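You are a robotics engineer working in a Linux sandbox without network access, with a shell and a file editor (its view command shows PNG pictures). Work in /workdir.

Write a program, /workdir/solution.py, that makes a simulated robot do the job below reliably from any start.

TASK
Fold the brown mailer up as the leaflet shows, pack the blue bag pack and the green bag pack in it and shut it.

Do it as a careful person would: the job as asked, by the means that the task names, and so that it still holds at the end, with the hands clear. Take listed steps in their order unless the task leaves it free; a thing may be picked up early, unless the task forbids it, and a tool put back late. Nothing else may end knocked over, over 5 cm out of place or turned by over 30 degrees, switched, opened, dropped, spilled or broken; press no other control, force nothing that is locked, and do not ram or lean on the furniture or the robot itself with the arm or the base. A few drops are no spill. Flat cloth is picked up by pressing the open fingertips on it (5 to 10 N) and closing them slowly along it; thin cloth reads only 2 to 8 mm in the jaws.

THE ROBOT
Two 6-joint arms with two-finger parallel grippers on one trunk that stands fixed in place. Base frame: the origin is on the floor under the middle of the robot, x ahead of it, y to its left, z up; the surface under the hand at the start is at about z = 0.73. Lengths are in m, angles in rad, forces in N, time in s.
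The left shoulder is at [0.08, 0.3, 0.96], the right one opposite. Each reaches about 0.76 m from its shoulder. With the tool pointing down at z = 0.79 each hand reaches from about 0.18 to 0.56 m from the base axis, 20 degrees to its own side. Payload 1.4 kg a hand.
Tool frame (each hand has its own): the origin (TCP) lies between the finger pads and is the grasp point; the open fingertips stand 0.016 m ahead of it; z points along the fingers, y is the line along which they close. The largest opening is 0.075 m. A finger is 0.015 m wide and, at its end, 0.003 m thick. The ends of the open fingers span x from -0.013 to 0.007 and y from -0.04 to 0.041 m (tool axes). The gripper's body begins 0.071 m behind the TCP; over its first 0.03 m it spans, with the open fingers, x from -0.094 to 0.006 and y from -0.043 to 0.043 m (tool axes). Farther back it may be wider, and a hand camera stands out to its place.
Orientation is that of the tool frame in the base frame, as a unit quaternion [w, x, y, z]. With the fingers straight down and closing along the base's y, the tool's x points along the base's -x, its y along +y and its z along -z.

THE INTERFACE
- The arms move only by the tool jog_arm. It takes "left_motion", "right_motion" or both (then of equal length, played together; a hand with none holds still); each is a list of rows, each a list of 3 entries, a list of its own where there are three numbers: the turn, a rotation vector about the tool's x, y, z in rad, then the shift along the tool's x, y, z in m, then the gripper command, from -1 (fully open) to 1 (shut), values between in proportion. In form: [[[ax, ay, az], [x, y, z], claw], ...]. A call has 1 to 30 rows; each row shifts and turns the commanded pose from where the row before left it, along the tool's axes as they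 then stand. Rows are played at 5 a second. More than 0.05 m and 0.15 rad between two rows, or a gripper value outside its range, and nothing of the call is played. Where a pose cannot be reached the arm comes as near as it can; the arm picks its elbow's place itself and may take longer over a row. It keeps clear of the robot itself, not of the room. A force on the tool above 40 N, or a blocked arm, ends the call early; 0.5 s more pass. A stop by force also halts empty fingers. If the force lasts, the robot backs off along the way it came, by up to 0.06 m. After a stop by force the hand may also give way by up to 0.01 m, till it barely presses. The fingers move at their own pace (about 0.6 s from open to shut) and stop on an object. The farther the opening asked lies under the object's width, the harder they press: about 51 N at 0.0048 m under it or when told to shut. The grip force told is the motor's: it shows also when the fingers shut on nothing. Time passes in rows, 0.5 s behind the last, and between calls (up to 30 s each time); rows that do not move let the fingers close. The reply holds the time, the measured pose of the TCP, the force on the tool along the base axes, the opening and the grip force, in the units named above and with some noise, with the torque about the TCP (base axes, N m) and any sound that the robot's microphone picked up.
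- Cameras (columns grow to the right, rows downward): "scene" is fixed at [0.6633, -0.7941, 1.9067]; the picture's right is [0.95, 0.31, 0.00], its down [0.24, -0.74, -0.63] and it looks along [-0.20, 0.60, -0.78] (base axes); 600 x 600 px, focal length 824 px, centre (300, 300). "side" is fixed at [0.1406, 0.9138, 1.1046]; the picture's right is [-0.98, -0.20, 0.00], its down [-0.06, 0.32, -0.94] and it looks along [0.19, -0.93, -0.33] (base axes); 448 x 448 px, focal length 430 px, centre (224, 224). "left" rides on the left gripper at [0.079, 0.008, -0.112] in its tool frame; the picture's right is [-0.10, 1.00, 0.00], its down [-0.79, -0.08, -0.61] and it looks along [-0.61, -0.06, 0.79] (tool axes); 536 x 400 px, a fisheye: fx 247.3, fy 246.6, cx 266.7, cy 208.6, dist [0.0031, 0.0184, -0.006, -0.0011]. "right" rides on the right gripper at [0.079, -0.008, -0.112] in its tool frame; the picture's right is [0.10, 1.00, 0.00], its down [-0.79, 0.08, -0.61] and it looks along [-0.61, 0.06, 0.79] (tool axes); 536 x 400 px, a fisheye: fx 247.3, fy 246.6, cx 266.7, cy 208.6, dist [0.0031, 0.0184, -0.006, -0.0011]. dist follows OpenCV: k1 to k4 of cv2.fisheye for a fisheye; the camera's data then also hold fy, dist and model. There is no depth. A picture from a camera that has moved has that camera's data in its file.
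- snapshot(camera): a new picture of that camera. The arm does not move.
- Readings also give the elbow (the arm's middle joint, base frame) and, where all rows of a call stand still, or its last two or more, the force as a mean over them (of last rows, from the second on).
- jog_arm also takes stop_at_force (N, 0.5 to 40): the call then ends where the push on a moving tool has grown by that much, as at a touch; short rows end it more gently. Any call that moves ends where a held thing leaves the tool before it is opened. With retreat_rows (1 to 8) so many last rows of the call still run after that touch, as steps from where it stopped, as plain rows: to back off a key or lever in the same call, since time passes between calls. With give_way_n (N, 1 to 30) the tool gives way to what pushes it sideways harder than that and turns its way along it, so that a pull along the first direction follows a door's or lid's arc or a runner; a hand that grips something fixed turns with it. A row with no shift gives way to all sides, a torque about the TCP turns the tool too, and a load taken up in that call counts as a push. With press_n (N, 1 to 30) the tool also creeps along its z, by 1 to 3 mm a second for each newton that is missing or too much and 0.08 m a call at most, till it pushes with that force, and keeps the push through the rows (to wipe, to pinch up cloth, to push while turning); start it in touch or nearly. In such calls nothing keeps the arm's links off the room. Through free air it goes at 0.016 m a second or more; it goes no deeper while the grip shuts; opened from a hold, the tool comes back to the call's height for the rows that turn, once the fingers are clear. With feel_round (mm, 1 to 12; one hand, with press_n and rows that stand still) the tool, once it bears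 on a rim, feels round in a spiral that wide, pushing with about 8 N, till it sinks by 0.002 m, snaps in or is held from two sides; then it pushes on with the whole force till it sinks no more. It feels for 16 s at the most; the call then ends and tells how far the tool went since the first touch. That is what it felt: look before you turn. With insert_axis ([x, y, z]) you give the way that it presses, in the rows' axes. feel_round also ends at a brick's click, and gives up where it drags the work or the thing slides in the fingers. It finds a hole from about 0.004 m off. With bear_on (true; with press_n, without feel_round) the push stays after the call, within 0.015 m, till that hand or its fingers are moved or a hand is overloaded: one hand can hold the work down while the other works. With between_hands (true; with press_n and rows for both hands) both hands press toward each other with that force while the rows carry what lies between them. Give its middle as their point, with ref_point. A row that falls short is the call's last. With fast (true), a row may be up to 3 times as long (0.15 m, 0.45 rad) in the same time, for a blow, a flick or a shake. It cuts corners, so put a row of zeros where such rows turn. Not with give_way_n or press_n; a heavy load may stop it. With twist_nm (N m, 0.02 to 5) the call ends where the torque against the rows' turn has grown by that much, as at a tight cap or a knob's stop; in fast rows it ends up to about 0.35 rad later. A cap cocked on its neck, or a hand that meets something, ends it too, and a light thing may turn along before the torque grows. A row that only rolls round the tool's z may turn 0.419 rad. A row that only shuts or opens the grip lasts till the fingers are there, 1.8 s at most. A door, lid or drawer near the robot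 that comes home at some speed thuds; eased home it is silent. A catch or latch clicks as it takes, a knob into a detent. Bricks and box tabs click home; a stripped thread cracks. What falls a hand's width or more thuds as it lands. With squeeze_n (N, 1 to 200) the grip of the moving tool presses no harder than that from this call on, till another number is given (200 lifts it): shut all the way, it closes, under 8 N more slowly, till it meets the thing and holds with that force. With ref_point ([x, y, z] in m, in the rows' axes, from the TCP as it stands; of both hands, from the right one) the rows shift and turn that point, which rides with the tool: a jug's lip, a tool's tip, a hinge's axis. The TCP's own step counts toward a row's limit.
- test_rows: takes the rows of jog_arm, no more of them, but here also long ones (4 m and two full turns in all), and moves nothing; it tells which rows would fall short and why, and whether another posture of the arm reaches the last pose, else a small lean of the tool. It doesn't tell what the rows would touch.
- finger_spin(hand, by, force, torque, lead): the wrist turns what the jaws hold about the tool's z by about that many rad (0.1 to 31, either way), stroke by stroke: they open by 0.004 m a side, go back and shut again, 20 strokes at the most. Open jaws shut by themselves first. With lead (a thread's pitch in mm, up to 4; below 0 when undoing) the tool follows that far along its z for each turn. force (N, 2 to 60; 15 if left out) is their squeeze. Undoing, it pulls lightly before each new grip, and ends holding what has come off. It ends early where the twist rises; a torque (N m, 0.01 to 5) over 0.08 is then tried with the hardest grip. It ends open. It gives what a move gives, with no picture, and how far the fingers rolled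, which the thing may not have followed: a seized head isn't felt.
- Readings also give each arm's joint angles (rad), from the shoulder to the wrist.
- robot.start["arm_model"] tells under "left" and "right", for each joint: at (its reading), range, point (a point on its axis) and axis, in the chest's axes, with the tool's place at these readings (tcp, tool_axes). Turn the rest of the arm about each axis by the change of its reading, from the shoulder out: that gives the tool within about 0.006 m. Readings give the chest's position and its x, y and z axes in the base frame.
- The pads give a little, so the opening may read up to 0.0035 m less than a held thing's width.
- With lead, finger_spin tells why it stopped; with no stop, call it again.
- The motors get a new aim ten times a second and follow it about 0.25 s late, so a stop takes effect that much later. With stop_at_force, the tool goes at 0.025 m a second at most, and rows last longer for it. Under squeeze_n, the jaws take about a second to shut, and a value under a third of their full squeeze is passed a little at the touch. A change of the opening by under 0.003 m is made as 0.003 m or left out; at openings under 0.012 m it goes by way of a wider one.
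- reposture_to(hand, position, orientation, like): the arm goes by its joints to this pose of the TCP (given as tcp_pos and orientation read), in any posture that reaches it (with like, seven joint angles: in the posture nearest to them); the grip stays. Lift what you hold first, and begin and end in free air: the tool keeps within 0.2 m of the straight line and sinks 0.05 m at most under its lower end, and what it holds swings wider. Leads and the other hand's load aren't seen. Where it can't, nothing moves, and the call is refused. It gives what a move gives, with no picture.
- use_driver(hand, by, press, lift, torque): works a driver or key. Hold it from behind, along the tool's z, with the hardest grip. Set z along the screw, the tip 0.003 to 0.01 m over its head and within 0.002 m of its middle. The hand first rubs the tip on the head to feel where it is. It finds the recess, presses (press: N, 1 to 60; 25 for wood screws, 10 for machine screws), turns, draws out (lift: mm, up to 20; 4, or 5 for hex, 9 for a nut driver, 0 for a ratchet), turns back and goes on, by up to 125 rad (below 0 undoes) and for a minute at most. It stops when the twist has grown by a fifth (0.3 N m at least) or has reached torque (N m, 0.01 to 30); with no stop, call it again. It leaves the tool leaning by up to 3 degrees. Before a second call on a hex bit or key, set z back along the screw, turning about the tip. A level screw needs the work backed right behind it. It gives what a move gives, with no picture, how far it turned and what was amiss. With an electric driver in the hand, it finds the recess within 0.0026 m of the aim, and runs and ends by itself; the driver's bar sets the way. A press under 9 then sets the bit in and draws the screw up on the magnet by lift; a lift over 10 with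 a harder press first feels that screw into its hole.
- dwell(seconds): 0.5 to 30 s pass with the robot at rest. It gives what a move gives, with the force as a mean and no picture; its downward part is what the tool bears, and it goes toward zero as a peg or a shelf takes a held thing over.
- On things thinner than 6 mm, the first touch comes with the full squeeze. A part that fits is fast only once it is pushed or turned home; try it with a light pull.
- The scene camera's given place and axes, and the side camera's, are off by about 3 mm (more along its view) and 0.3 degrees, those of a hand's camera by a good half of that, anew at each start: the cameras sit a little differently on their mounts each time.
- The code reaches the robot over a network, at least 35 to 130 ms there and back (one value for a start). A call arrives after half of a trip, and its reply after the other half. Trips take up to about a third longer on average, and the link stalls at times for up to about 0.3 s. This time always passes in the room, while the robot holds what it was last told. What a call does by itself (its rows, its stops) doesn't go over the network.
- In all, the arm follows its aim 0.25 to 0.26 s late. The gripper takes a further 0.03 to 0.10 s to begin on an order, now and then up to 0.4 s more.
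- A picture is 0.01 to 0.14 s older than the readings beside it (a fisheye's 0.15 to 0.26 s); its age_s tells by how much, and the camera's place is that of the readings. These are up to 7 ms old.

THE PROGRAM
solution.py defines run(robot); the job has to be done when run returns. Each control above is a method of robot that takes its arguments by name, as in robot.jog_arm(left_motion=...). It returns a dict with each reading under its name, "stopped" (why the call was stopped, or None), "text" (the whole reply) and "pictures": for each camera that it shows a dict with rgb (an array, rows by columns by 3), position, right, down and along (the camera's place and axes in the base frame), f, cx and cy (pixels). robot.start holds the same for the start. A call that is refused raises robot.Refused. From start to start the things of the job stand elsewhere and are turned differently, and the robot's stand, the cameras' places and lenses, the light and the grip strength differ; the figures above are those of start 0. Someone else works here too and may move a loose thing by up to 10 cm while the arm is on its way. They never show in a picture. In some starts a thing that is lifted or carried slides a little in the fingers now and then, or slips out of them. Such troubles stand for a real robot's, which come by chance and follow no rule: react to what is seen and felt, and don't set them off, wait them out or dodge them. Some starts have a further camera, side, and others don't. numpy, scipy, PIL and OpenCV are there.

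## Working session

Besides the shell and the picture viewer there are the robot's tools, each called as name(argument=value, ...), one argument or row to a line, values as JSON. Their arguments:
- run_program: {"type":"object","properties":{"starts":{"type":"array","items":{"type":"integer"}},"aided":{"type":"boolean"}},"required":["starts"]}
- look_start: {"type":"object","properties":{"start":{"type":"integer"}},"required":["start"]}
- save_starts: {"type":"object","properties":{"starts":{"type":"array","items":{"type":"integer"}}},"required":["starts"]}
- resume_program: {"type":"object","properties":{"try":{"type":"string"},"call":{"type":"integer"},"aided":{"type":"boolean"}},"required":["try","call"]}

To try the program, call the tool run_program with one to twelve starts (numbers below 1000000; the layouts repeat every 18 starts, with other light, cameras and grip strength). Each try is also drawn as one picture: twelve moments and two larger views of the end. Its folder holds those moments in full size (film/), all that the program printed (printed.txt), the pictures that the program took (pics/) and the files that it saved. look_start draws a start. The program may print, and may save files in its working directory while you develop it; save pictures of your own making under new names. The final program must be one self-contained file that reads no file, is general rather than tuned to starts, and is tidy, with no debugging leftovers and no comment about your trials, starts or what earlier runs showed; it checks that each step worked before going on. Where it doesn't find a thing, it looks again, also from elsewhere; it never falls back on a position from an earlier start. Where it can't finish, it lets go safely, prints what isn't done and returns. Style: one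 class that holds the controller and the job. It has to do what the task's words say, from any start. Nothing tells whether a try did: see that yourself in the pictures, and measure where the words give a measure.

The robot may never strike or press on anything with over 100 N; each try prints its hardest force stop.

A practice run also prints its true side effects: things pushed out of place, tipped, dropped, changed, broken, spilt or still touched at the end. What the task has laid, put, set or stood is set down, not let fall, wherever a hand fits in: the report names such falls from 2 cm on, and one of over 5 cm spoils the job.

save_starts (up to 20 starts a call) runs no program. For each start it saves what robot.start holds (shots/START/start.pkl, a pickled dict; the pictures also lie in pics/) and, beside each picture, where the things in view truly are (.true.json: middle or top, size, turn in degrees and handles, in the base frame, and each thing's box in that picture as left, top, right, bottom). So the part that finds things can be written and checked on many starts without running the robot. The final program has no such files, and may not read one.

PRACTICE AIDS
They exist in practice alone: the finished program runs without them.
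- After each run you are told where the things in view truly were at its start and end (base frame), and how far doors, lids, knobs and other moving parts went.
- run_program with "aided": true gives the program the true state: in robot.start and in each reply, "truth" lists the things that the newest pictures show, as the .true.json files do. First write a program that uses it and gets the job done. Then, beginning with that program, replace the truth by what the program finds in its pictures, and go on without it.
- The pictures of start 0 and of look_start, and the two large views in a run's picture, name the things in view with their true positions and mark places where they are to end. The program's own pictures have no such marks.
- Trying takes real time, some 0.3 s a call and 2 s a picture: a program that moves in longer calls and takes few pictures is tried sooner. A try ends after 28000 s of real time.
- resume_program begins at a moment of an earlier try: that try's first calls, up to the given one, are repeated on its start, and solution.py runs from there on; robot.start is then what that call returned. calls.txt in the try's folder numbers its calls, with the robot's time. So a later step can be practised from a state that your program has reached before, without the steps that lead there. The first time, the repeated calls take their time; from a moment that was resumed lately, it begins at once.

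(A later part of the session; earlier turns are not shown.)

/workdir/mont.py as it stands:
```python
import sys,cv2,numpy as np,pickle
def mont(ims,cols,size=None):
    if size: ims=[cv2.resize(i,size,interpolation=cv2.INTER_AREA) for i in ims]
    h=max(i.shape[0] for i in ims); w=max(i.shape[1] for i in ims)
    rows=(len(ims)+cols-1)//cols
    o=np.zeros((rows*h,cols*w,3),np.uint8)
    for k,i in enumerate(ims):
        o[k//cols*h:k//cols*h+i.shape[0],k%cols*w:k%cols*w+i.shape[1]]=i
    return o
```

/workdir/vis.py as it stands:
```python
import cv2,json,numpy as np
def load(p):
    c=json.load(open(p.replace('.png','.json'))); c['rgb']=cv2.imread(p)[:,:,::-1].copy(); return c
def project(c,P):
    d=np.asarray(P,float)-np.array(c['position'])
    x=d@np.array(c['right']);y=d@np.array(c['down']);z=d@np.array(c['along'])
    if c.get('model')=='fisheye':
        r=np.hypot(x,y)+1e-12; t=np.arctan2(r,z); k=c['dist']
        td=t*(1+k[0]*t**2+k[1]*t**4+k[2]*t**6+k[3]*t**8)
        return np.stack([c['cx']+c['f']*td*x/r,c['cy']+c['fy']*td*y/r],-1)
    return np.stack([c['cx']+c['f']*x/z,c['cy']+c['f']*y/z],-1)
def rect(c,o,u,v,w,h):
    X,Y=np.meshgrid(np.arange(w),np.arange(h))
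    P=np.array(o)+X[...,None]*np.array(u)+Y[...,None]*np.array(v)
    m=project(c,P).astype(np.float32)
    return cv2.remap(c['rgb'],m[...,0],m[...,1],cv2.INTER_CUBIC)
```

```bash
cd /workdir && cat src/2_sight.py src/3_survey.py src/5_walls.py src/6_sides.py src/9_tail.py
```

```text
    # ----------------------------------------------------------------------- sight

    def picture(self, camera):
        """A picture with its camera's pose, its colours as shares of brightness, and what blocks it."""
        lens = self.robot.snapshot(camera=camera)['pictures'][camera]
        rgb = cv2.GaussianBlur(lens['rgb'].astype(np.float32), (0, 0), 0.7)
        total = rgb.sum(2) + 40
        view = SimpleNamespace(lens=lens, light=total / 3, tint=rgb / total[..., None],
                               warmth=(rgb[..., 0] - rgb[..., 2]) / total,
                               origin=(np.array(lens['position']) - [0, 0, TABLE]) * 1000,
                               axes=np.array([lens['right'], lens['down'], lens['along']]).T)
        for hand, name in NAME.items():
            if name == camera:
                p, R = self.read_pose(hand)
                q = self.read_joints(hand)
                view.arm = hand, q, self.target[hand] - q, R.T @ (lens['position'] - p), R.T @ view.axes
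                view.origin, view.axes = self.camera_pose(*view.arm)
        balls = np.vstack([self.balls(hand, self.read_joints(hand), self.read_width(hand)) for hand in NAME])
        view.balls = balls[np.linalg.norm(balls[:, :3] - view.origin, axis=1) > balls[:, 3] + 5]
        return view

    def camera_pose(self, hand, q, lag, offset, axes, error=None):
        e = self.error[hand] if error is None else error
        p, R = self.sensed_pose(hand, q, lag, e)
        return (p + R @ (offset + axes @ e[12:15]) - [0, 0, TABLE]) * 1000, R @ axes @ rot(e[15:18])

    @staticmethod
    def blocked(origin, balls, points):
        """Which points the arms or the robot's stand hide from a camera at `origin`."""
        rays = points - origin
        length = np.linalg.norm(rays, axis=-1, keepdims=True)
        along = np.clip(rays / length @ (balls[:, :3] - origin).T, 0, None)
        hidden = (((balls[:, :3] - origin) ** 2).sum(1) - along ** 2 < (balls[:, 3] + 3) ** 2).any(-1)
        for height in (50, 90, 130):
            level = origin + rays * np.clip((height - origin[2]) / np.minimum(rays[..., 2:], -1), 0, 1)
            hidden |= (level[..., 0] < 175) & (np.abs(level[..., 1]) < 440)
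        return hidden

    def plan_view(self, view, grid, image):
        """An image's values at the points of a grid, less their median; NaN where they are hidden."""
        pixels = project(view, grid)
        values = sample(image, pixels)
        hidden = self.blocked(view.origin, view.balls, grid) | ~(sample(view.light, pixels) > 30)
        values[hidden] = np.nan
        return values if hidden.all() else values - np.nanmedian(values, axis=(0, 1))

    def card_map(self, view, grid):
        """+1 where a grid point shows brown card, -1 where it does not, 0 where it is not seen."""
        warmth = self.plan_view(view, grid, view.warmth)
        if np.isnan(warmth).all():
            return np.zeros(warmth.shape, np.float32)
        return np.nan_to_num(np.clip((warmth - np.nanpercentile(warmth, 25) - 0.075) / 0.025, -1, 1))

    @staticmethod
    def rims(place, angles):
        """Points along all panels' edges in the base frame, with their outward and face normals."""
        turn, parts = spin(place[2]), []
        for name, (R, t) in panel_poses(angles).items():
            points, outward = RIMS[name]
            R = turn @ R
            parts.append((points @ R.T + turn @ t + [*place[:2], 0], outward @ R.T, np.tile(R[:, 2], (len(points), 1))))
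        return [np.vstack(part) for part in zip(*parts)]

    def find_edges(self, view, place, angles, reach):
        """Where the outline that the mailer should show against the table is really seen."""
        points, outward, face = self.rims(place, angles)
        eye = view.origin - points
        shift = -1.5 * np.sign((eye * outward).sum(1) * (eye * face).sum(1))[:, None]
        middle, pixels = project(view, points), project(view, points + shift * face)
        along = project(view, points + np.cross(face, outward)) - middle
        normal = along[:, ::-1] * [1, -1] / (np.linalg.norm(along, axis=1, keepdims=True) + 1e-9)
        normal *= np.sign(((project(view, points + outward) - middle) * normal).sum(1, keepdims=True))
        cover = np.zeros(view.light.shape, np.float32)
        for polygon in np.split(middle, np.cumsum([len(rim[0]) for rim in RIMS.values()])[:-1]):
            cv2.fillPoly(cover, [np.clip(polygon * 8, -1e5, 1e5).astype(np.int32)], 1, shift=3)
        gap = np.maximum(3 * view.lens['f'] / np.linalg.norm(eye, axis=1), 2)[:, None, None] * [[1], [1.6], [2.2]]
        clear = (sample(cover, pixels[:, None] + normal[:, None] * gap) < 0.5).all(1)
        index = np.flatnonzero(clear & outward.any(1) & ~self.blocked(view.origin, view.balls, points))
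        if not len(index):
            return index, shift[index], pixels[index], normal[index], np.zeros(0, bool)
        pixels, normal = pixels[index], normal[index]
        steps = np.arange(-reach - 1.5, reach + 1.6, 0.5)
        lines = pixels[:, None] + normal[:, None] * steps[:, None]
        warmth, light = sample(view.warmth, lines), sample(view.light, lines)
        drop = np.nan_to_num(warmth[:, :-4] - warmth[:, 4:]) * (light[:, 4:] > 35)
        peak = drop[:, 1:-1].argmax(1) + 1
        before, top, after = (drop[np.arange(len(peak)), peak + i] for i in (-1, 0, 1))
        offset = steps[peak + 2] + np.clip((before - after) / np.minimum(before - 2 * top + after, -1e-6) / 4, -0.5, 0.5)
        return index, shift[index], pixels + normal * offset[:, None], normal, top > 0.03

    def fit_outline(self, scene, spread, reaches):
        """Fit the variables of `scene`, which gives views, place and angles, to the edges seen.

        Returns the variables, the share of the outline that agrees, and its length in points."""
        x = np.zeros(len(spread))
        for reach in reaches:
            views, place, angles = scene(x)
            edges = [self.find_edges(view, place, angles, reach) for view in views]
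            strong = np.concatenate([edge[4] for edge in edges])

            def misses(x):
                views, place, angles = scene(x)
                points, _, face = self.rims(place, angles)
                return np.concatenate([((project(view, points[index] + shift * face[index]) - seen) * normal).sum(1)
                                       for view, (index, shift, seen, normal, _) in zip(views, edges)])

            miss, slope = jacobian(misses, x, spread)
            prior, step = 1 + reach ** 2 / 10, np.zeros(len(x))
            for _ in range(4):
                weighted = slope.T * strong / (1 + ((miss + slope @ step) / max(0.6, reach / 5)) ** 2)
                step = -np.linalg.solve(weighted @ slope + prior * np.eye(len(x)), weighted @ miss + prior * x / spread)
            x = x + step * spread
        agree = strong & (np.abs(misses(x)) < 1.5)
        return x, agree.sum() / max(len(agree), 1), len(agree)

    def fit_place(self, views, place, reaches, loose=()):
        """Refine the mailer's place, and the angles of the `loose` panels."""
        def scene(x):
            return views, place + x[:3], {**self.angle, **{n: self.angle[n] + d for n, d in zip(loose, x[3:])}}

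        x, share, count = self.fit_outline(scene, np.array([10, 10, 4] + [5] * len(loose), float), reaches)
        return (*scene(x)[1:], share, count)

    @staticmethod
    def search(grid, layers, turns):
        """Best place and turn for square patterns on their maps, and its share of the top score."""
        size = len(layers[0][1])
        best = (-np.inf,)
        for turn in turns:
            matrix = cv2.getRotationMatrix2D((size // 2, size // 2), float(turn), 1)
            scores = sum(cv2.matchTemplate(np.float32(image), cv2.warpAffine(np.float32(pattern), matrix, (size, size)),
                                           cv2.TM_CCORR) for image, pattern in layers)
            _, score, _, (column, row) = cv2.minMaxLoc(scores)
            best = max(best, (score, *grid[row + size // 2, column + size // 2, :2], turn))
        return np.array(best[1:], float), best[0] / sum(np.abs(pattern).sum() for _, pattern in layers)

    def search_flat(self, views):
        """The place at which the flat blank best covers the card seen in the views."""
        grid, patch = plan_grid(6, -150, 1050, 600), plan_grid(6, -300, 301, 300)
        card = sum(self.card_map(view, grid) for view in views)
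        return self.search(grid, [(card, flat_shape(patch) * 2.0 - flat_shape(patch, 30))], range(-180, 180, 4))[0]

    def search_pack(self, name, views, near=None):
        """A pack's place and how well it matches: a coloured band between two white ends."""
        if near is None:
            step, grid, turns = 4, plan_grid(4, 80, 850, 680, 13), range(0, 180, 6)
        else:
            step, turns = 1.5, near[2] + np.arange(-20, 21, 2)
            grid = plan_grid(step, -130, 130, 130, 17) + [*near[:2], 0]
        colour = white = 0
        for view in views:
            strength = self.plan_view(view, grid, view.tint) @ PACK_TINT[name]
            colour = colour + np.nan_to_num(np.clip((strength - 0.035) / 0.015, -1, 1))
            white = white + np.nan_to_num(np.clip(self.plan_view(view, grid, np.log(view.light)) / 0.3, -1, 1))
        x, y, _ = np.abs(np.moveaxis(plan_grid(step, -72, 73, 72), -1, 0))
        band, ring, ends = (x < 38) & (y < 27.5), (x < 46) & (y < 35), (x > 40) & (x < 56) & (y < 26)
        return self.search(grid, [(np.clip(colour, -1, 1), band * 2.0 - ring), (np.clip(white, -1, 1), ends * 0.7)], turns)

    # ---------------------------------------------------------------------- survey

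    def find_room(self, view):
        """How far ahead the leaflet stands, from the brown drawings on it; sets the working depth."""
        grid = plan_grid(4, self.place[0], 1000, 400)
        on_blank = flat_shape((grid - [*self.place[:2], 0]) @ spin(self.place[2]), 25)
        brown = cv2.erode(np.uint8(self.card_map(view, grid) > 0.5), np.ones((3, 3))) & ~on_blank
        rows = np.flatnonzero(np.cumsum(brown.sum(1)) > 12)
        middle = (self.place[:2] + spin(self.place[2])[:2] @ BLANK_MIDDLE)[0]
        self.limit = grid[rows[0], 0, 0] - 20 if len(rows) else middle + 260
        self.depth = float(np.interp(self.limit, (640, 690, 800, 840), (400, 435, 435, 465)))
    # --------------------------------------------------------- front and back wall

    def on_wall(self, crease, along, radius, slope, lean, width=0, press=0, moment=0, **more):
        """Jaws on a wall whose crease lies at X = crease and which rises at `slope` from -X.

        `press` keeps the crease on the table while `moment` bends the wall over the base."""
        point = (crease - radius * np.cos(slope * DEG), along, 1.5 + radius * np.sin(slope * DEG))
        through = (crease - np.sign(crease) * 1000 * moment / max(press, 1), np.clip(along, -90, 90), 0)
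        return self.leg(point, (-90, 90 - slope, -lean), width, push=(0, 0, -press), at=through, **more)

    def start_front_wall(self):
        """One hand pinches the flat wall's edge up a little, the other slips under and folds it."""
        lifter, folder = self.mirror, -self.mirror
        inner, lower = fingertip(1, 75), fingertip(-1, 24)

        def lift(roll, width, push, height=6, rows=3):
            return self.leg((-42, 45, height), (-90, roll, -12), width, fingertip(1, 70 if width < 75 else 75),
                            push, rows=rows)

        def wedge(x, height=4.5, **more):
            return self.leg((x, -66, height), (-90, 66, 0), 26, lower, **more)

        self.go({lifter: dict(lift(3.3, 75, (0, 0, 0), 70, None), swing=True),
                 folder: dict(wedge(-150, 70), swing=True)})
        self.go({lifter: [lift(3.3, 75, (0, 0, 0), 20), lift(3.3, 75, (0, 0, 0), rows=4)],
                 folder: [wedge(-140, 22, rows=3), wedge(-135, 12, rows=3)]})
        self.go({lifter: lift(3.3, 75, (0, 0, -17), rows=4)})
        self.go({lifter: [lift(3.3, 60, (2, 0, -17), rows=5), lift(-6, 60, (2, 0, -17), rows=5)]}, squeeze_n=7)
        self.trace('pinch', lifter)
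        self.go({lifter: lift(-8, 60, (2, 0, -17), rows=1), folder: wedge(-125, rows=3)})
        self.go({folder: wedge(-93, push=(1, 0, 0), rows=4)})
        self.trace('wedge', folder)
        self.go({folder: self.leg((-92.5, -66, 15.5), (-90, 66, 0), 0, rows=4)}, rest=2)
        self.go({folder: self.on_wall(-54, -66, 41, 28, 0, press=6, moment=0.35, rows=3)})
        self.trace('held', folder)
        self.go({lifter: [self.leg((-40, 45, 6), (-90, -6, -12), 75, inner, rows=3),
                          self.leg((-30, 45, 70), (-90, -15, -12), 75, inner), self.aside(lifter)]}, squeeze_n=200)
        self.go({folder: [self.on_wall(-54, -66, 41, slope, 0, press=7, moment=0.35) for slope in (45, 60, 75, 90)]})
        self.wait(8)
        self.trace('folded', folder)
        self.go({folder: [self.on_wall(-54, -66, 41, 70, 0, press=4, moment=0.2), self.on_wall(-54, -66, 41, 50, 0)]})
        self.carry(folder, -66, 41, 50, 0, (self.depth, -self.mirror * 30, self.mirror * 90))
        self.go({folder: [self.on_wall(-54, -66, 41, 50, 0, 24, rows=3), self.on_wall(-54, -66, 100, 50, 0, 24)]})

    def take_front_wall(self, hand, along, lean):
        slope = self.angle['front']

        def jaws(radius, width, **more):
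            return self.on_wall(-54, along + (radius - 32) * np.tan(lean * DEG), radius, slope, lean, width, **more)

        self.go({hand: dict(jaws(110, 44), swing=True)})
        self.go({hand: [jaws(75, 44), jaws(45, 30, pace=10), jaws(32, 26, pace=7), jaws(32, 0, rows=4)]})
        self.trace('taken', hand)
        if self.read_width(hand) < 1:
            raise Trouble('the front wall is not in the jaws')

    def carry(self, hand, along, radius, slope, lean, place, lift=4):
        """Slide the mailer to `place` by its front wall."""
        change = np.subtract(place, self.place)
        count = int(max(np.hypot(*change[:2]) / 30, abs(change[2]) / 8)) + 1
        self.go({hand: [self.on_wall(-54, along, radius + lift, slope, lean, place=self.place + change * i / count)
                        for i in range(count + 1)] + [self.on_wall(-54, along, radius, slope, lean, place=place, rows=2)]})
        self.place = np.array(place, float)

    def start_back_wall(self):
        """One hand keeps the back wall flat while the other swings the base up by the front wall."""
        m = self.mirror
        holder, presser = -m, m
        along, lean = -25, 30

        def swung(angle, crease, pull=4.0):
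            a, slope = angle * DEG, angle + crease
            hinge = np.array([54 - 108 * np.cos(a), along, 1.5 + 108 * np.sin(a)])
            point = hinge + 32 * np.array([-np.cos(slope * DEG), 0, np.sin(slope * DEG)])
            return self.leg(point, (-90, 90 - slope, -lean), 0, push=pull * np.array([np.sin(a), 0, np.cos(a)]), at=hinge)

        def press(back, force=0, **more):
            return self.leg((70 + 0.65 * back, -20, 4 + back), (-90, -33, 0), 0, push=(0, 0, -force), **more)

        self.take_front_wall(holder, along, lean)
        self.carry(holder, along, 32, 50, lean, (self.depth, -m * 70, m * 103))
        self.go({presser: [dict(press(80), swing=True), press(15), press(0, rows=3), press(0, 18, rows=5)]})
        self.trace('pressed', holder, presser)
        self.go({holder: [swung(angle, 50 - angle * 0.4) for angle in range(10, 81, 10)]})
        self.view({'front': 18, 'back': 80})
        self.trace('swung', holder, presser)
        self.wait(25)
        self.snap('scene', 'side')
        self.trace('swung', holder, presser)
        self.go({holder: [swung(angle, 50 - angle * 0.4, max(angle - 40, 0) / 10) for angle in range(70, 39, -10)]})
        self.go({presser: [press(0, rows=3), press(80), self.aside(presser)]})
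        self.go({holder: [swung(angle, 50 - angle * 0.4, 0) for angle in range(30, -1, -10)]})
        self.snap('scene')
        self.trace('down', holder)
        self.go({holder: [self.on_wall(-54, along, 32, slope, lean, press=8, moment=0.45) for slope in range(65, 136, 10)]})
        self.trace('over', holder)
        self.wait(25)
        self.go({holder: [self.on_wall(-54, along, 32, slope, lean, press=press, moment=press * 0.05)
                          for slope, press in ((130, 6), (115, 4), (100, 2), (85, 0))]})
        self.carry(holder, along, 32, 80, lean, (self.depth, -m * 100, m * 40))
        self.snap('scene')
        self.trace('carried', holder)
        self.mark('front')

    def raise_back_wall(self):
        m = self.mirror
        holder, folder = -m, m
        along, lean = -25, 30

        def fold(angle, width=0, back=0, **more):
            return self.on_wall(54, 120 + back * np.sin(50 * DEG), 34 + back * np.cos(50 * DEG), 180 - angle, 50, width, **more)

        start = self.angle['back']
        self.go({folder: [dict(fold(start, 50, 110), swing=True), fold(start, 50, 50), fold(start, 40, 0, pace=10), fold(start, 0, rows=5)]})
        self.view()
        self.snap(NAME[folder], 'scene')
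        self.trace('ear', holder, folder)
        if self.read_width(folder) < 1:
            raise Trouble('the back ear is not in the jaws')
        self.go({holder: [self.on_wall(-54, along, 32, 80, lean, 30, rows=4),
                          self.on_wall(-54, along + 35, 95, 80, lean, 30), self.aside(holder)]})
        self.go({folder: [fold(angle, press=8, moment=0.4) for angle in (55, 65, 75)]})
        self.slide(folder, lambda place: fold(72, place=place), (self.depth, -m * 130, 0))
        self.snap('scene')
        self.trace('slid', folder)
        self.go({folder: [fold(angle, press=8, moment=0.45) for angle in range(85, 136, 10)]})
        self.view({'back': 135})
        self.trace('over', folder)
        self.wait(25)
        self.snap('scene')
        self.trace('over', folder)
        self.go({folder: [fold(angle, press=press, moment=press * 0.05) for angle, press in ((120, 6), (105, 4), (92, 2), (82, 0))]})
        self.slide(folder, lambda place: fold(82, place=place), (self.depth, 0, 0))
        self.trace('back', folder)
        self.mark('back')
        self.go({folder: [fold(82, 30, rows=4), fold(82, 30, 70), self.aside(folder)]})
        self.snap('scene', 'side')
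        self.trace('done')

    def slide(self, hand, grip, place):
        change = np.subtract(place, self.place)
        count = int(max(np.hypot(*change[:2]) / 30, abs(change[2]) / 8)) + 1
        self.go({hand: [grip(self.place + change * i / count) for i in range(count + 1)]})
        self.place = np.array(place, float)

    # ----------------------------------------------------------- ears and side walls

    def front_grip(self, hand, tip=0, press=14, rows=4):
        """The leg that holds the front wall upright, the mailer tipped toward that hand's side."""
        self.mirror = hand
        turn, pivot = rot([-tip * DEG, 0, 0]), np.array([0, 93, 0])
        return self.leg(pivot + turn @ ((-54, 48, 33.5) - pivot), turn @ attitude(-90, 0, -30), 0,
                        push=(0, 0, -press), at=(-54, 93 if tip else 35, 0), rows=rows)

    def hold_front(self, hand):
        """Grip the upright front wall and press the mailer on the table with it."""
        self.mirror = hand
        self.take_front_wall(hand, 48, 30)
        self.go({hand: self.front_grip(hand)})

    def release_front(self, hand):
        self.mirror = hand
        self.go({hand: [self.on_wall(-54, 48, 32, 88, 30, rows=3), self.on_wall(-54, 48, 32, 88, 30, 30, rows=4),
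                        self.on_wall(-54, 70, 100, 88, 30, 30), self.aside(hand)]})

    def fold_ear(self, hand, end):
        """Sweep an ear (end -1 front, +1 back) far inward with the shut fingertips."""
        self.mirror = hand

        def sweep(angle, clear=4, radius=31, height=18, force=0, **more):
            a = angle * DEG
            along, outward = np.array([-end * np.sin(a), np.cos(a), 0]), np.array([end * np.cos(a), np.sin(a), 0])
            point = np.array([end * 55, 90, height]) + radius * along + clear * outward
            roll = np.interp(angle, (30, 130), (0, -30)) if end > 0 else 0
            return self.leg(point, (86, roll, 24), 0, push=-force * outward, **more)

        self.go({hand: [dict(sweep(0, 26, 80, 90), swing=True), sweep(0, 26, 45, 30), sweep(0, 20)]})
        self.view()
        self.go({hand: [sweep(angle, force=1.2) for angle in range(10, 141, 13)]}, rest=2)
        self.view({('back ear' if end > 0 else 'front ear', hand): 150})
        self.trace('ear', hand)
        self.wait(25)
        self.snap('scene')
        self.trace('ear', hand)
        self.go({hand: [sweep(120), sweep(90), sweep(90, 50, height=40), sweep(90, 90, height=90)]})
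        self.snap('scene')
        self.trace('set', hand)

    def roll_side(self, hand):
        """Lift a side flap by its edge, stand it up, roll it over the ears and squeeze it home."""
        self.mirror = hand

        def finger(y, z, roll, pitch, width, force=(0, 0), **more):
            return self.leg((-5, y, z), (0, roll, pitch), width, fingertip(-1, width), push=(0, *force), **more)

        def lift(angle, force=1.0, **more):
            c, s = np.cos(angle * DEG), np.sin(angle * DEG)
            return finger(93 + 100 * c, 100 * s, np.interp(angle, (45, 90), (-45, -10)), np.interp(angle, (10, 60), (0, -30)),
                          np.interp(angle, (60, 90), (0, 20)), (-force * s, force * c), **more)

        def over(angle, radius=40, **more):
            c, s = np.cos(angle * DEG), np.sin(angle * DEG)
            y = 89 - radius * s + 2 * c
            width = np.clip(np.interp(angle, (90, 135), (108, 97)) - y, 12, 62)
            return finger(y, 60 + radius * c + 2 * s, np.interp(angle, (90, 160), (-10, 0)), -30, width, (-2.5 * c, -2.5 * s), **more)

        tipped, level = [self.front_grip(-hand, 0, 2), self.front_grip(-hand, 9, 2)], self.front_grip(-hand)
        self.mirror = hand
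        self.go({-hand: tipped, hand: [dict(finger(260, 70, -45, 0, 0), swing=True), finger(245, 12, -45, 0, 0)]})
        self.snap(NAME[hand])
        self.trace('tipped', hand)
        self.go({hand: lift(6, 0, pace=10)})
        self.go({-hand: level, hand: lift(14, rows=4)})
        self.snap(NAME[hand])
        self.trace('under', hand)
        self.go({hand: [lift(angle) for angle in (25, 35, 45, 55)]})
        self.snap(NAME[hand])
        self.trace('lift', hand)
        self.go({hand: [lift(angle) for angle in (67, 80, 92)] + [over(20)]})
        self.snap(NAME[hand], 'side')
        self.trace('up', hand)
        for angles in ((35, 50, 65, 80), (95, 110, 125), (140, 155, 170)):
            self.go({hand: [over(angle, pace=10) for angle in angles]})
            self.snap(NAME[hand], 'side')
            self.trace('over', hand)
        self.go({hand: self.leg((-5, 91, 22), (0, 0, -30), 0, rows=4)}, rest=2)
        self.snap(NAME[hand], 'side')
        self.trace('squeezed', hand)
        self.go({hand: [self.leg((-5, 91, 22), (0, 0, -30), 30, rows=4), self.leg((-50, 91, 100), (0, 0, -30), 30), self.aside(hand)]})
        self.snap('scene', 'side')
        self.trace('side', hand)

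def run(robot):
    MailerJob(robot).work()
```

```bash
cd /workdir && cat dev.py dry.py feas.py t1.py show.py build.py solution.py; cat ctl.py | sed -n 95,153p; cat ex.py
```

```text
"""dev harness: truth, marks, logs"""
import numpy as np,pickle,re
from job import *
np.set_printoptions(precision=1,suppress=True,linewidth=200)
def key(n):
    w=n.split()[2:]
    s={'left':1,'right':-1}.get(w[0])
    if s: return ({'front ear':'front ear','back ear':'back ear','outer wall':'outer','wall top':'top','inner wall':'inner','lid wing':'wing'}[' '.join(w[1:])],s)
    return w[0]
def short(k): return k if isinstance(k,str) else 'LR'[k[1]<0]+''.join(w[0] for w in k[0].split())
class Spy:
    def __init__(s,robot,job): s.r=robot;s.j=job;s.start=robot.start;s.Refused=robot.Refused
    def __getattr__(s,name):
        def f(**k):
            r=getattr(s.r,name)(**k);j=s.j
            j.n+=1;j.note(r)
            e=dict(kind=name,n=j.n,r={a:b for a,b in r.items() if a not in('pictures','truth')},truth=dict(j.truth),target=dict(j.target),error=dict(j.error),place=j.place.copy(),angle=dict(j.angle))
            if name=='snapshot': e.update(c=k['camera'],cam=r['pictures'][k['camera']],r={a:b for a,b in j.reading.items() if a not in('pictures','truth')},kind='snap')
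            j.log.append(e)
            if r.get('stopped') or any('out of reach' in a for a in r): print('STOP',j.n,r['stopped'],[(a,r[a]) for a in r if 'out of reach' in a])
            for a in r:
                if 'sound' in a or 'hear' in a: print('SOUND',j.n,a,r[a])
            return r
        return f
class Dev(MailerJob):
    DRY=False
    def __init__(s,robot,resume=None):
        s.n=0;s.truth={};s.log=[];s.depth=420
        if resume:
            st=pickle.load(open(f'/workdir/runs/{resume[0]}/state_{resume[1]}.pkl','rb'))
            if 'cmd' in st:
                robot.start['arm_model']=st['model'];MailerJob.__init__(s,robot)
                for h,n in NAME.items():
                    s.command[h]=st['cmd'][n];s.width[h]=(1-st['grip'][n])*37.5;s.error[h]=st['par'][n];s.target[h]=st['qc'][n];s.aim[h]=st['aim'][n];s.heading[h]=st['dir'][n];s.sightings[h]=st['obs'][n]
                s.n=st['n'];s.truth=st['truth']
            else: s.__dict__.update(st)
            if not s.DRY and 'left_tcp_pos' in robot.start: s.reading=robot.start
        else: MailerJob.__init__(s,robot)
        s.robot=Spy(robot,s);s.note(robot.start)
    def note(s,r):
        t=r.get('truth')
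        if t:
            for x in (t['things'] if isinstance(t,dict) else t): s.truth[x['name']]=dict(x,n=s.n)
    def tplace(s):
        m=s.truth['brown mailer'];return np.array([m['centre'][0]*1000,m['centre'][1]*1000,wrap(m['yaw']+90)])
    def tangles(s): return {key(n):t['now'] for n,t in s.truth.items() if 'now' in t}
    def cheat(s,*cams):
        for c in cams: s.robot.snapshot(camera=c)
        s.place=s.tplace();s.angle.update(s.tangles())
    def trace(s,tag,*hands):
        o=f'[{s.n}] {tag}'
        for h in hands: o+=f" {NAME[h][0]}{s.where(h)} F{s.frame()[0].T@s.reading[NAME[h]+'_wrist_force']} w{s.read_width(h):.1f}"
        if 'brown mailer' in s.truth:
            m=s.truth['brown mailer'];o+=f" | {s.tplace().round().astype(int)} z{m['centre'][2]*1000-731.5:.0f} t{m['tilt']} "+' '.join(f"{short(key(n))}={t['now']:.0f}"+('' if t['n']==s.n else '?') for n,t in sorted(s.truth.items()) if 'now' in t and abs(t['now'])>1.9)
        print(o)
    def view(s,*a,**k): pass
    def snap(s,*cams):
        for c in cams: s.robot.snapshot(camera=c)
    def mark(s,name):
        st={k:v for k,v in s.__dict__.items() if k not in('robot','log')};st['reading']={k:v for k,v in s.reading.items() if k!='pictures'}
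        pickle.dump(st,open(f'state_{name}.pkl','wb'));print('MARK',name,s.n)
    def save(s): pickle.dump(dict(log=s.log,links=s.links,truth=s.truth),open('log.pkl','wb'))
    def out_of_reach(s,routes):
        for h,st in routes.items():
            for i,x in enumerate(st):
                if s.slack(h,x[0])<-.05: print('REACH',NAME[h],i,len(st),x[0].round(2));break
        if not s.DRY: raise Trouble('reach')
def main(f,resume=None):
    def run(robot):
        d=Dev(robot,resume)
        try: f(d)
        except Trouble as e: print('TROUBLE',e);d.trace('end',1,-1)
        finally: d.save()
    return run
"""dry run of solution.py: reach and clearances. dry.py [-v] [view indices]"""
import sys,build,types,pickle,cv2
import dev
from dev import *
from model import hand as handcloud,_cyl,draw,cKDTree
import model
OLD={'front':'fw','back':'bw','lid':'l','tuck':'tf'}
def oldang(a): return {(OLD.get(k) or (k if isinstance(k,str) else 'lr'[k[1]<0]+{'front ear':'fe','back ear':'be','outer':'ow','top':'wt','inner':'iw','wing':'lW'}[k[0]])):v for k,v in a.items()}
def armcloud(s,h,q):
    p,R,P,A=s.chain(s.links[h],q);P=P*1000;c=p*1000+R@[-44,0,-167];o=P[4]-c;o/=np.linalg.norm(o)
    return np.vstack([_cyl(c+o*25,c+o*95,33,10),_cyl(P[3]-A[3]*38,P[3]+A[3]*38,33,10),_cyl(P[3],c+o*45,25,10),_cyl(P[2]+(P[3]-P[2])*.2,P[3],32,12),_cyl(P[1],P[2],35,14)])/1000
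def cloud(s,h,nominal=False):
    q=(s.target if nominal else s.aim)[h];p0,R0=s.chain(s.links[h],q)[:2];p,R=(p0,R0) if nominal else s.true_pose(h,q)
    return np.vstack([handcloud(NAME[h],s.width[h])@R.T+p,(armcloud(s,h,q)-p0)@R0@R.T+p])
NF=2*len(model.FING);LOG=[];W={}
lead0=Dev.lead
def lead(s,h,*a):
    o=lead0(s,h,*a);W['i']=W.get('i',0)+1
    def low(k,v): W[k]=min(W.get(k,(9e9,)),v)
    lo,hi=s.links[h]['range'].T;m=np.minimum(s.aim[h]-lo,hi-s.aim[h]);low('lim',(round(m.min(),2),NAME[h][0],int(m.argmin())+1,W['i']))
    for nom in(False,True):
        a,b=cloud(s,h,nom),cloud(s,-h,nom);low('hands',(round(min(cKDTree(a).query(b[::2],distance_upper_bound=0.08)[0].min(),.08)*1000),W['i']))
        P=a[:-550];low('slab',(round(1000*np.linalg.norm(np.c_[P[:,0]-.166,np.abs(P[:,2]-.82)-.035,np.abs(P[:,1])-.43].clip(0),axis=1).min()),W['i']))
        if not nom: low('body',(round(a[NF:,2].min()*1000-730),W['i']));low('tips',(round(a[:NF,2].min()*1000-730),W['i']));low('far',(-round(a[a[:,2]<.95,0].max(initial=0)*1000),))
    if getattr(s,'watch',None):
        m,s.mirror=s.mirror,1;R,t=s.frame();s.mirror=m;c=(cloud(s,h)-t)@R*1000;c=c[np.abs(c).max(1)<300]
        if len(c):
            g=model.gap(np.c_[-c[:,1],c[:,0],c[:,2]-1.5],oldang(s.angle));n=min(s.watch,key=g.get);low('card',(round(g[n]),n,NAME[h][0],W['i']))
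    return o
def send(s,rows,options):
    s.n+=1
    for h in rows:
        q=np.zeros(7);q[JOINTS]=s.aim[h];s.reading[NAME[h]+'_joint angles']=q;s.reading[NAME[h]+'_grip_width']=max(s.width[h],2.5)/1000
    if W and ('-v' in sys.argv or W['hands'][0]<25 or W['lim'][0]<.2 or W['slab'][0]<25 or W['body'][0]<10 or W['tips'][0]<2 or W.get('card',(99,))[0]<10): print(f'  call {s.n} ({W.pop("i")}):',*[f'{k} {" ".join(map(str,v))};' for k,v in W.items()])
    W.clear()
def view(s,ang={},title='',tilt=0,**k):
    m,s.mirror=s.mirror,1;R,t=s.frame();s.mirror=m;ang=oldang({**s.angle,**ang});C=[(cloud(s,h)-t)@R*1000 for h in(1,-1)]
    if tilt: C=[(c-[-54,0,0])@rot([0,-tilt*DEG,0])+[-54,0,0] for c in C]
    for h,c in zip('lr',C):
        g=model.gap(np.c_[-c[:,1],c[:,0],c[:,2]-1.5],ang);g={n:round(float(v),1) for n,v in g.items() if v<10}
        if g: print('  view',len(LOG),title,h,g)
    LOG.append(draw(ang,C,title=title,**k))
Dev.lead=lead;Dev.send=send;Dev.view=view;Dev.DRY=True
Dev.trace=lambda s,t,*a:'-v' in sys.argv and print(s.n,t);Dev.mark=Dev.save=Dev.snap=lambda s,*a:None;Dev.cheat=lambda s,*a:(s.place.any() or setattr(s,'place',s.tplace()),s.angle.update(s.tangles()))
Dev.wait=lambda s,t:setattr(s,'n',s.n+1)
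class Rb:
    start=dict(pickle.load(open('shots/14/start.pkl','rb')));start.pop('truth',None);Refused=Exception
import solution
solution.run(Rb)
if LOG:
    a=[int(x) for x in sys.argv[1:] if x.isdigit()] or range(min(3,len(LOG)))
    cv2.imwrite('v/a.png',np.vstack([LOG[i] for i in a]))
"""static feasibility on the job class"""
import build,pickle,itertools
from job import *
from model import hand as handcloud,_cyl,cKDTree
import model
np.set_printoptions(precision=2,suppress=True,linewidth=200)
class Rb: start=pickle.load(open('/workdir/shots/14/start.pkl','rb'))
d=MailerJob(Rb)
HC={}
def hc(h,w):
    k=(h,round(w))
    if k not in HC: HC[k]=handcloud(NAME[h],round(w))[::3]
    return HC[k]
def q_of(h,leg): return d.angles_for(h,leg['p']-leg['R']@leg['by'],leg['R'])
def balls(h,q):
    p,R,P,A=d.chain(d.links[h],q);c=p+R@[-.044,0,-.167];o=P[4]-c;o/=np.linalg.norm(o)
    seg=lambda a,b,r,n:np.c_[np.linspace(a,b,n),np.full(n,r)]
    return np.vstack([seg(c+o*.03,c+o*.075,.036,2),seg(P[3]-A[3]*.02,P[3]+A[3]*.02,.036,2),seg(P[3],c+o*.045,.025,3),seg(P[2]+(P[3]-P[2])*.2,P[3],.032,6),seg(P[1],P[2],.035,5)])
def body(h,leg):
    q=q_of(h,leg);p,R=d.chain(d.links[h],q)[:2];C=hc(h,leg['width'] or 0)@R.T+p
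    return q,np.vstack([np.c_[C,np.zeros(len(C))],balls(h,q)])
def slabgap(B): return 1000*(np.linalg.norm(np.c_[B[:,0]-.166,np.abs(B[:,2]-.82)-.035,np.abs(B[:,1])-.43].clip(0),axis=1)-B[:,3])[:-5].min()
def quick(h,leg): return d.slack(h,q_of(h,leg))
def which(h,q):
    lo,hi=d.links[h]['range'].T;m=np.minimum(q-lo,hi-q);return int(m.argmin())+1
def check(h,leg):
    q,B=body(h,leg);nf=2*len(model.FING)//3
    low=B[B[:,2]-B[:,3]<.93]
    return dict(lim=d.slack(h,q),j=which(h,q),slab=slabgap(B),table=1000*(B[nf:,2]-B[nf:,3]).min()-730,far=1000*(low[:,0]+low[:,3]-(low[:,2]-.73)*.36).max(initial=0),B=B)
def apart(A,B):
    best=1
    for r in np.unique(A[:,3]):
        t=cKDTree(A[A[:,3]==r,:3]);best=min(best,(t.query(B[:,:3])[0]-B[:,3]-r).min())
    return best*1000
def worst(h,legs):
    c=[check(h,l) for l in legs];k=min(c,key=lambda x:x['lim'])
    return dict(lim=round(k['lim'],2),j=k['j'],slab=round(min(x['slab'] for x in c)),table=round(min(x['table'] for x in c)),far=round(max(x['far'] for x in c)))
import build,pickle,sys,json,time,glob
from job import *
np.set_printoptions(precision=1,suppress=True,linewidth=200)
def mk(i):
    s=pickle.load(open(f'shots/{i}/start.pkl','rb'))
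    class Rb:
        start=s
        def snapshot(camera): return s
    d=MailerJob(Rb);T={}
    for f in glob.glob(f'shots/{i}/pics/*.true.json'):
        for t in json.load(open(f))['things']: T[t['name']]=t
    m=T['brown mailer'];return d,T,np.array([m['centre'][0]*1000,m['centre'][1]*1000,wrap(m['yaw']+90)])
if __name__=='__main__':
  for i in range(18):
    d,T,tp=mk(i);t=time.time();v=d.picture('scene');p=d.search_flat([v]);t1=time.time()-t;q,_,sh,n=d.fit_place([v],p,(8,5,3,2,2))
    print(i,tp,p-tp,q-tp,round(sh,2),n,'%.1f %.1f'%(t1,time.time()-t))
import sys,glob,pickle,cv2,os
from mont import *
# show.py cams [run] [from] [to] [cols] [scale]
run=sys.argv[2] if len(sys.argv)>2 and sys.argv[2]!='-' else sorted(glob.glob('runs/*'))[-1][5:]
a=int(sys.argv[3]) if len(sys.argv)>3 else 0;b=int(sys.argv[4]) if len(sys.argv)>4 else 10**6
cols=int(sys.argv[5]) if len(sys.argv)>5 else 4;sc=float(sys.argv[6]) if len(sys.argv)>6 else 0.75
from vis import project
D=pickle.load(open(f'runs/{run}/log.pkl','rb'));ims=[]
for e in D['log']:
    if e['kind']=='snap' and e['c'] in sys.argv[1].split(',') and a<=e['n']<=b:
        im=e['cam']['rgb'][:,:,::-1].copy()
        if e['c'] in('scene','side'):
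            c=np.array(e['truth']['brown mailer']['centre'] if e.get('truth') else e['centre'])+[0,0,0.05];u=project(e['cam'],c);k=e['cam']['f']/np.linalg.norm(c-e['cam']['position'])
            z=536/(0.46*k);im=cv2.warpAffine(im,np.array([[z,0,268-z*u[0]],[0,z,200-z*u[1]]]),(536,400),flags=cv2.INTER_CUBIC)
        cv2.putText(im,str(e['n']),(5,25),0,0.9,(0,0,255),2);ims.append(cv2.resize(im,None,fx=sc,fy=sc,interpolation=cv2.INTER_AREA))
cv2.imwrite('v/a.png',mont(ims,cols));print(len(ims))
import glob
open('/workdir/job.py','w').write(''.join(open(f).read() for f in sorted(glob.glob('/workdir/src/*.py'))))
import sys,os; sys.path.insert(0,'/workdir')
from dev import *
def f(d):
    d.cheat('scene');d.watch=['l','tf','llW','rlW','bw']
    d.roll_side(-1)
run=main(f,('036_start14','ears'))
        n=len(next(iter(rows.values())))
        for i in range(0,n,30):
            r=s.robot.jog_arm(**{h+'_motion':rows[h][i:i+30] for h in rows},**kw);s.n+=1;s.note(r)
            s.log.append(dict(kind='jog',n=s.n,qc=dict(s.qc),aim=dict(s.aim),dir=dict(s.dir),r={k:v for k,v in r.items() if k!='pictures'}))
            short=[(k,v) for k,v in r.items() if 'reach' in k]
            if r['stopped'] or short: print('STOPPED',s.n,r['stopped'],short);s.save();raise SystemExit
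            extra=[(k,v) for k,v in r.items() if 'sound' in k or 'hear' in k]
            if extra: print(s.n,extra)
        return r
    def err(s,h,pt=TIP):
        p,R=s.goal(h);return s.tip(h,pt)-p-R@pt
    def trim(s,hs,tol=0.001,tries=3):
        for k in range(tries):
            cs={}
            for h in hs:
                if np.linalg.norm(s.err(h))<tol: continue
                e=s.aim[h]-s.theta(h);c=s.qc[h].copy();q=s.q(h)
                for i in range(6):
                    if abs(e[i])<0.08*D2R: continue
                    if e[i]*s.dir[h][i]>0.5*abs(e[i]): c[i]+=e[i]
                    else:
                        s.dir[h][i]=np.sign(e[i]);c[i]=s.aim[h][i]+s.dir[h][i]*(s.band[h][i]+s.par[h][18+i])+s.bias[h][i]
                cs[h]=[(c,s.grip[h])]*2
            if not cs: break
            s.send(cs)
    def snap(s,c):
        r=s.robot.snapshot(camera=c);s.n+=1;s.note(r);cam=r['pictures'][c]
        s.log.append(dict(kind='snap',n=s.n,c=c,cam=cam,qc=dict(s.qc),par=dict(s.par),r={k:v for k,v in s.r.items() if k!='pictures'},truth=dict(s.truth)))
        return cam
    def mount(s,h,cam):
        p=np.array(s.r[h+'_tcp_pos']);R=q2R(s.r[h+'_orientation'])
        return R.T@(cam['position']-p),R.T@np.array([cam[k] for k in('right','down','along')]).T
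    def placed(s,h,cam):
        t,A=s.mount(h,cam);p,R=s.pose(h);c=dict(cam);c['position']=p+R@t
        c['right'],c['down'],c['along']=(R@A).T
        return c
    def calib(s,h,T):
        cam=s.placed(h,s.snap(h));x,med,n,C=fitcam(cam,T);p,R=s.pose(h)
        pt=cam['position']+x[:3]+rv(x[3:])@(p-cam['position'])
        s.last=((pt-p)*1000,x[3:]/D2R,n)
        s.obs[h].append((s.q(h),s.qc[h]-s.q(h),pt,rv(x[3:])@R));s.refit(h)
    def refit(s,h):
        def f(z):
            o=[]
            for q,lag,pt,Rt in s.obs[h]:
                p,R=s.fk(h,s.link(h,q,lag,z),z);o+=[(p-pt)/0.0007,logR(R@Rt.T)/(0.2*D2R)]
            return np.r_[np.concatenate(o),(z-MEAN)/SIG]
        z=s.par[h].copy()
        for it in range(2):
            r=f(z);Jm=np.array([(f(z+np.eye(len(z))[j]*SIG[j]*.01)-r)/.01 for j in range(len(z))]).T
            z=z-SIG*np.linalg.lstsq(Jm,r,rcond=None)[0]
        s.par[h]=z
    def save(s): pickle.dump(dict(log=s.log,model=s.model,truth=s.truth,obs=s.obs,par=s.par),open('log.pkl','wb'))
    def T(s):
        m=s.truth['brown mailer'];return Rz(np.radians(m['yaw'])),np.array(m['centre'][:2]+[0.7315])
    def angles(s):
        ab=lambda n:''.join(w[0] if w!='wing' else 'W' for w in n.split()[2:])
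        m=s.truth['brown mailer']
        return f"[{s.n}] {m['centre']} {m['yaw']:.0f} t{m['tilt']} "+' '.join(f"{ab(n)}={t['now']:.0f}"+('' if t['n']==s.n else '?') for n,t in sorted(s.truth.items()) if 'now' in t and abs(t['now'])>0.9)
from ctl import *
from mont import mont
def ori(az=0,roll=0,pitch=0): return Rz(az*D2R)@Rx(roll*D2R)@Ry(pitch*D2R)@DOWN
def G(w): return 1-2*w/75.
def FT(side,w=75): return np.array([0.0005,side*(w/2000+0.001),0.016])
class Ex(Ctl):
    DRY=False
    def view(s,*a,**k): pass
    def frame(s):
        R,t=s.T();s.W=(R@Rz(np.pi/2),np.array([t[0],t[1],TABLE]))
    def leg(s,p,o,g=None,pt=TIP,push=None,at=None,**k):
        R,t=s.W
        if at is not None: k['at']=R@(np.array(at)/1000)+t
        return dict(p=R@(np.array(p)/1000)+t,R=R@(ori(*o) if len(o)==3 and np.ndim(o)==1 else o),g=None if g is None else G(g),pt=pt,push=None if push is None else R@np.array(push,float),**k)
    def go(s,rest=0,kw={},**legs):
        return s.play({h:s.route(h,l if isinstance(l,list) else [l]) for h,l in legs.items()},rest=rest,**kw)
    def at(s,h,pt=TIP):
        R,t=s.W;return (R.T@(s.tip(h,pt)-t)*1000).round(1)
    def rep(s,h,pt=TIP,snap=None):
        for c in snap or []: s.snap(c)
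        print(h[0],s.at(h,pt),'F',s.W[0].T@s.r[h+'_wrist_force'],'w%.1f'%(s.r[h+'_grip_width']*1000),s.angles())
def load(run,name): return pickle.load(open(f'/workdir/runs/{run}/state_{name}.pkl','rb'))
def calibrate(d,n=6):
    rng=np.random.default_rng(1)
    T=d.T();c=T[1]+T[0]@[0,0.02,0]
    park={'left':np.array([0.3,0.36,0.9]),'right':np.array([0.3,-0.36,0.9])}
    d.play({h:d.line(h,park[h],DOWN) for h in H})
    for h,sg in (('left',1),('right',-1)):
        k=0
        while k<n:
            p=c+[rng.uniform(-.08,.04),sg*rng.uniform(-.03,.14),rng.uniform(0.05,0.11)]
            az=np.arctan2(p[1]-sg*.3,p[0]-.06)
            R=Rz(az+rng.uniform(-1,1)*0.5)@Ry(rng.uniform(-.6,.2))@Rx(rng.uniform(-.6,.6))@DOWN@Rz(rng.uniform(-1.2,1.2))
            path=d.line(h,p,R);q=d.aim[h];ok=True
            for pp,RR,g,f in path:
                q,e=d.ik(h,pp,RR,q,margin=0.08)
                if e>1e-3 or q[2]<0.4: ok=False;break
            if not ok: continue
            d.play({h:path},rest=4);d.calib(h,T);k+=1
        d.play({h:d.line(h,park[h],DOWN)})
    d.mark('cal')
from blank import OUT
def inner_points(m=0.016):
    g=np.stack(np.meshgrid(np.arange(-.21,.211,.01),np.arange(-.11,.27,.01)),-1).reshape(-1,2)
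    return np.array([p for p in g if cv2.pointPolygonTest((OUT*1000).astype(np.float32),tuple(p*1000),True)>m*1000])
INNER=inner_points()
def drag(d,xy,yaw,F=8):
    R,t=d.T();y0=np.arctan2(R[1,0],R[0,0]);dy=(yaw*D2R-y0+np.pi)%(2*np.pi)-np.pi;t1=np.r_[xy,t[2]]
    at=lambda p,u:np.c_[p,np.zeros(len(p))]@Rz(y0+dy*u).T+t+(t1-t)*u+[0,0,.003]
    legs=[{},{},{}]
    for h,sg in(('left',1),('right',-1)):
        mid=at(INNER,.5);p=INNER[[np.argmin(np.hypot(1.5*(mid[:,0]-.4),mid[:,1]-sg*.17-(t[1]+t1[1])/2))]]
        o=ori(-sg*65,0,-25);P=[at(p,u)[0] for u in np.linspace(0,1,13)]
        V=[(b-a)/np.linalg.norm(b-a)*F*.45+[0,0,-F] for a,b in zip(P,P[1:])]
        legs[0][h]=[dict(p=P[0]+[0,0,.03],R=o,g=1)]
        legs[1][h]=[dict(p=P[0],R=o,n=4),dict(p=P[0],R=o,push=(0,0,-F),n=3)]+[dict(p=a,R=o,push=v,n=1) for a,v in zip(P[1:],V)]+[dict(p=P[-1],R=o,push=(0,0,-F),n=2),dict(p=P[-1],R=o,n=2),dict(p=P[-1]+[0,0,.03],R=o,n=2)]
    d.go(**legs[0]);d.go(**legs[1])
    if d.DRY: d.truth['brown mailer'].update(yaw=yaw,centre=list(xy)+[.731])
PARK={'left':np.array([0.3,0.36,0.9]),'right':np.array([0.3,-0.36,0.9])}
def park(d,*hs): d.play({h:d.line(h,PARK[h],DOWN) for h in hs})
```

View /workdir/start0/pics/000_scene.png

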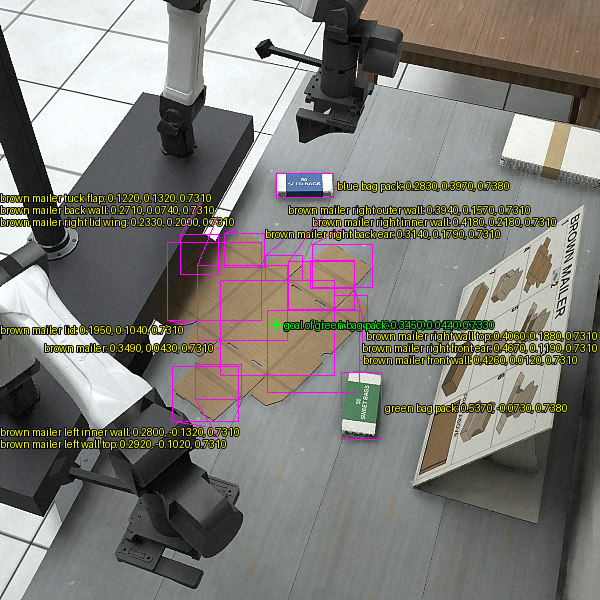

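```bash
cd /workdir && ls runs | tail -5 && cat runs/037*/printed.txt && python show.py right,side - 128 170 4 0.7
```

```text
033_start14
034_start14
035_start14
036_start14
037_start14
[126] tipped r[-12.8 246.7   9.2] F[0.9 1.  1.9] w0.0 | [404  -4   3] z14 t8 back=75 front=89 Lbe=97 Lfe=103 Lo=8 Rbe=86? Rfe=104
[129] under r[ -6.3 192.9  22.7] F[ 4.1  1.9 -2.8] w0.0 | [405  -5   4] z0 t0 back=75 front=90 Lbe=97 Lfe=103 Rbe=86 Rfe=103 Ri=7 Ro=14 Rt=8
[131] lift r[ -8.1 150.   85.5] F[ 2.   1.4 -0.4] w0.0 | [405  -5   4] z0 t0 back=75 front=90 Lbe=97 Lfe=103 Rbe=86 Rfe=103 Ri=7 Ro=50 Rt=8
[134] up r[-2.9 90.8 96.6] F[-4.6  4.4  2.7] w30.6 | [405  -5   4] z-0 t0 back=75 front=90 Lbe=97 Lfe=103 Rbe=92 Rfe=103 Ri=12 Ro=91 Rt=16
[137] over r[-1.7 80.4 65.4] F[1.2 1.3 4.7] w57.7 | [405  -5   4] z-0 t0 back=75 front=90 Lbe=97 Lfe=103 Rbe=98 Rfe=104 Ri=27 Ro=91 Rt=64
[140] over r[-0.6 77.8 39.2] F[-3.   1.4  4.5] w43.9 | [405  -5   4] z-0 t0 back=75 front=90 Lbe=97 Lfe=103 Rbe=90 Rfe=100 Ri=79 Ro=88 Rt=58
[143] over r[-0.  81.9 36.4] F[-4.8 -2.6 17.3] w18.9 | [405  -5   4] z-0 t0 back=75 front=90 Lbe=97 Lfe=103 Rbe=89 Rfe=92 Ri=110 Ro=89 Rt=50
[146] squeezed r[ 0.6 86.2 35.1] F[ 1.3 -3.8  3.1] w8.7 | [405  -5   4] z-0 t0 back=76 front=90 Lbe=97 Lfe=103 Rbe=90 Rfe=90 Ri=124 Ro=90 Rt=53
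[149] side r[-126.7  390.5  192.5] F[-1.3 -0.3 -1.8] w29.7 | [405  -5   4] z0 t0 back=76 front=90 Lbe=97 Lfe=103 Rbe=86 Rfe=90 Ri=66 Ro=50? Rt=53?
13
```

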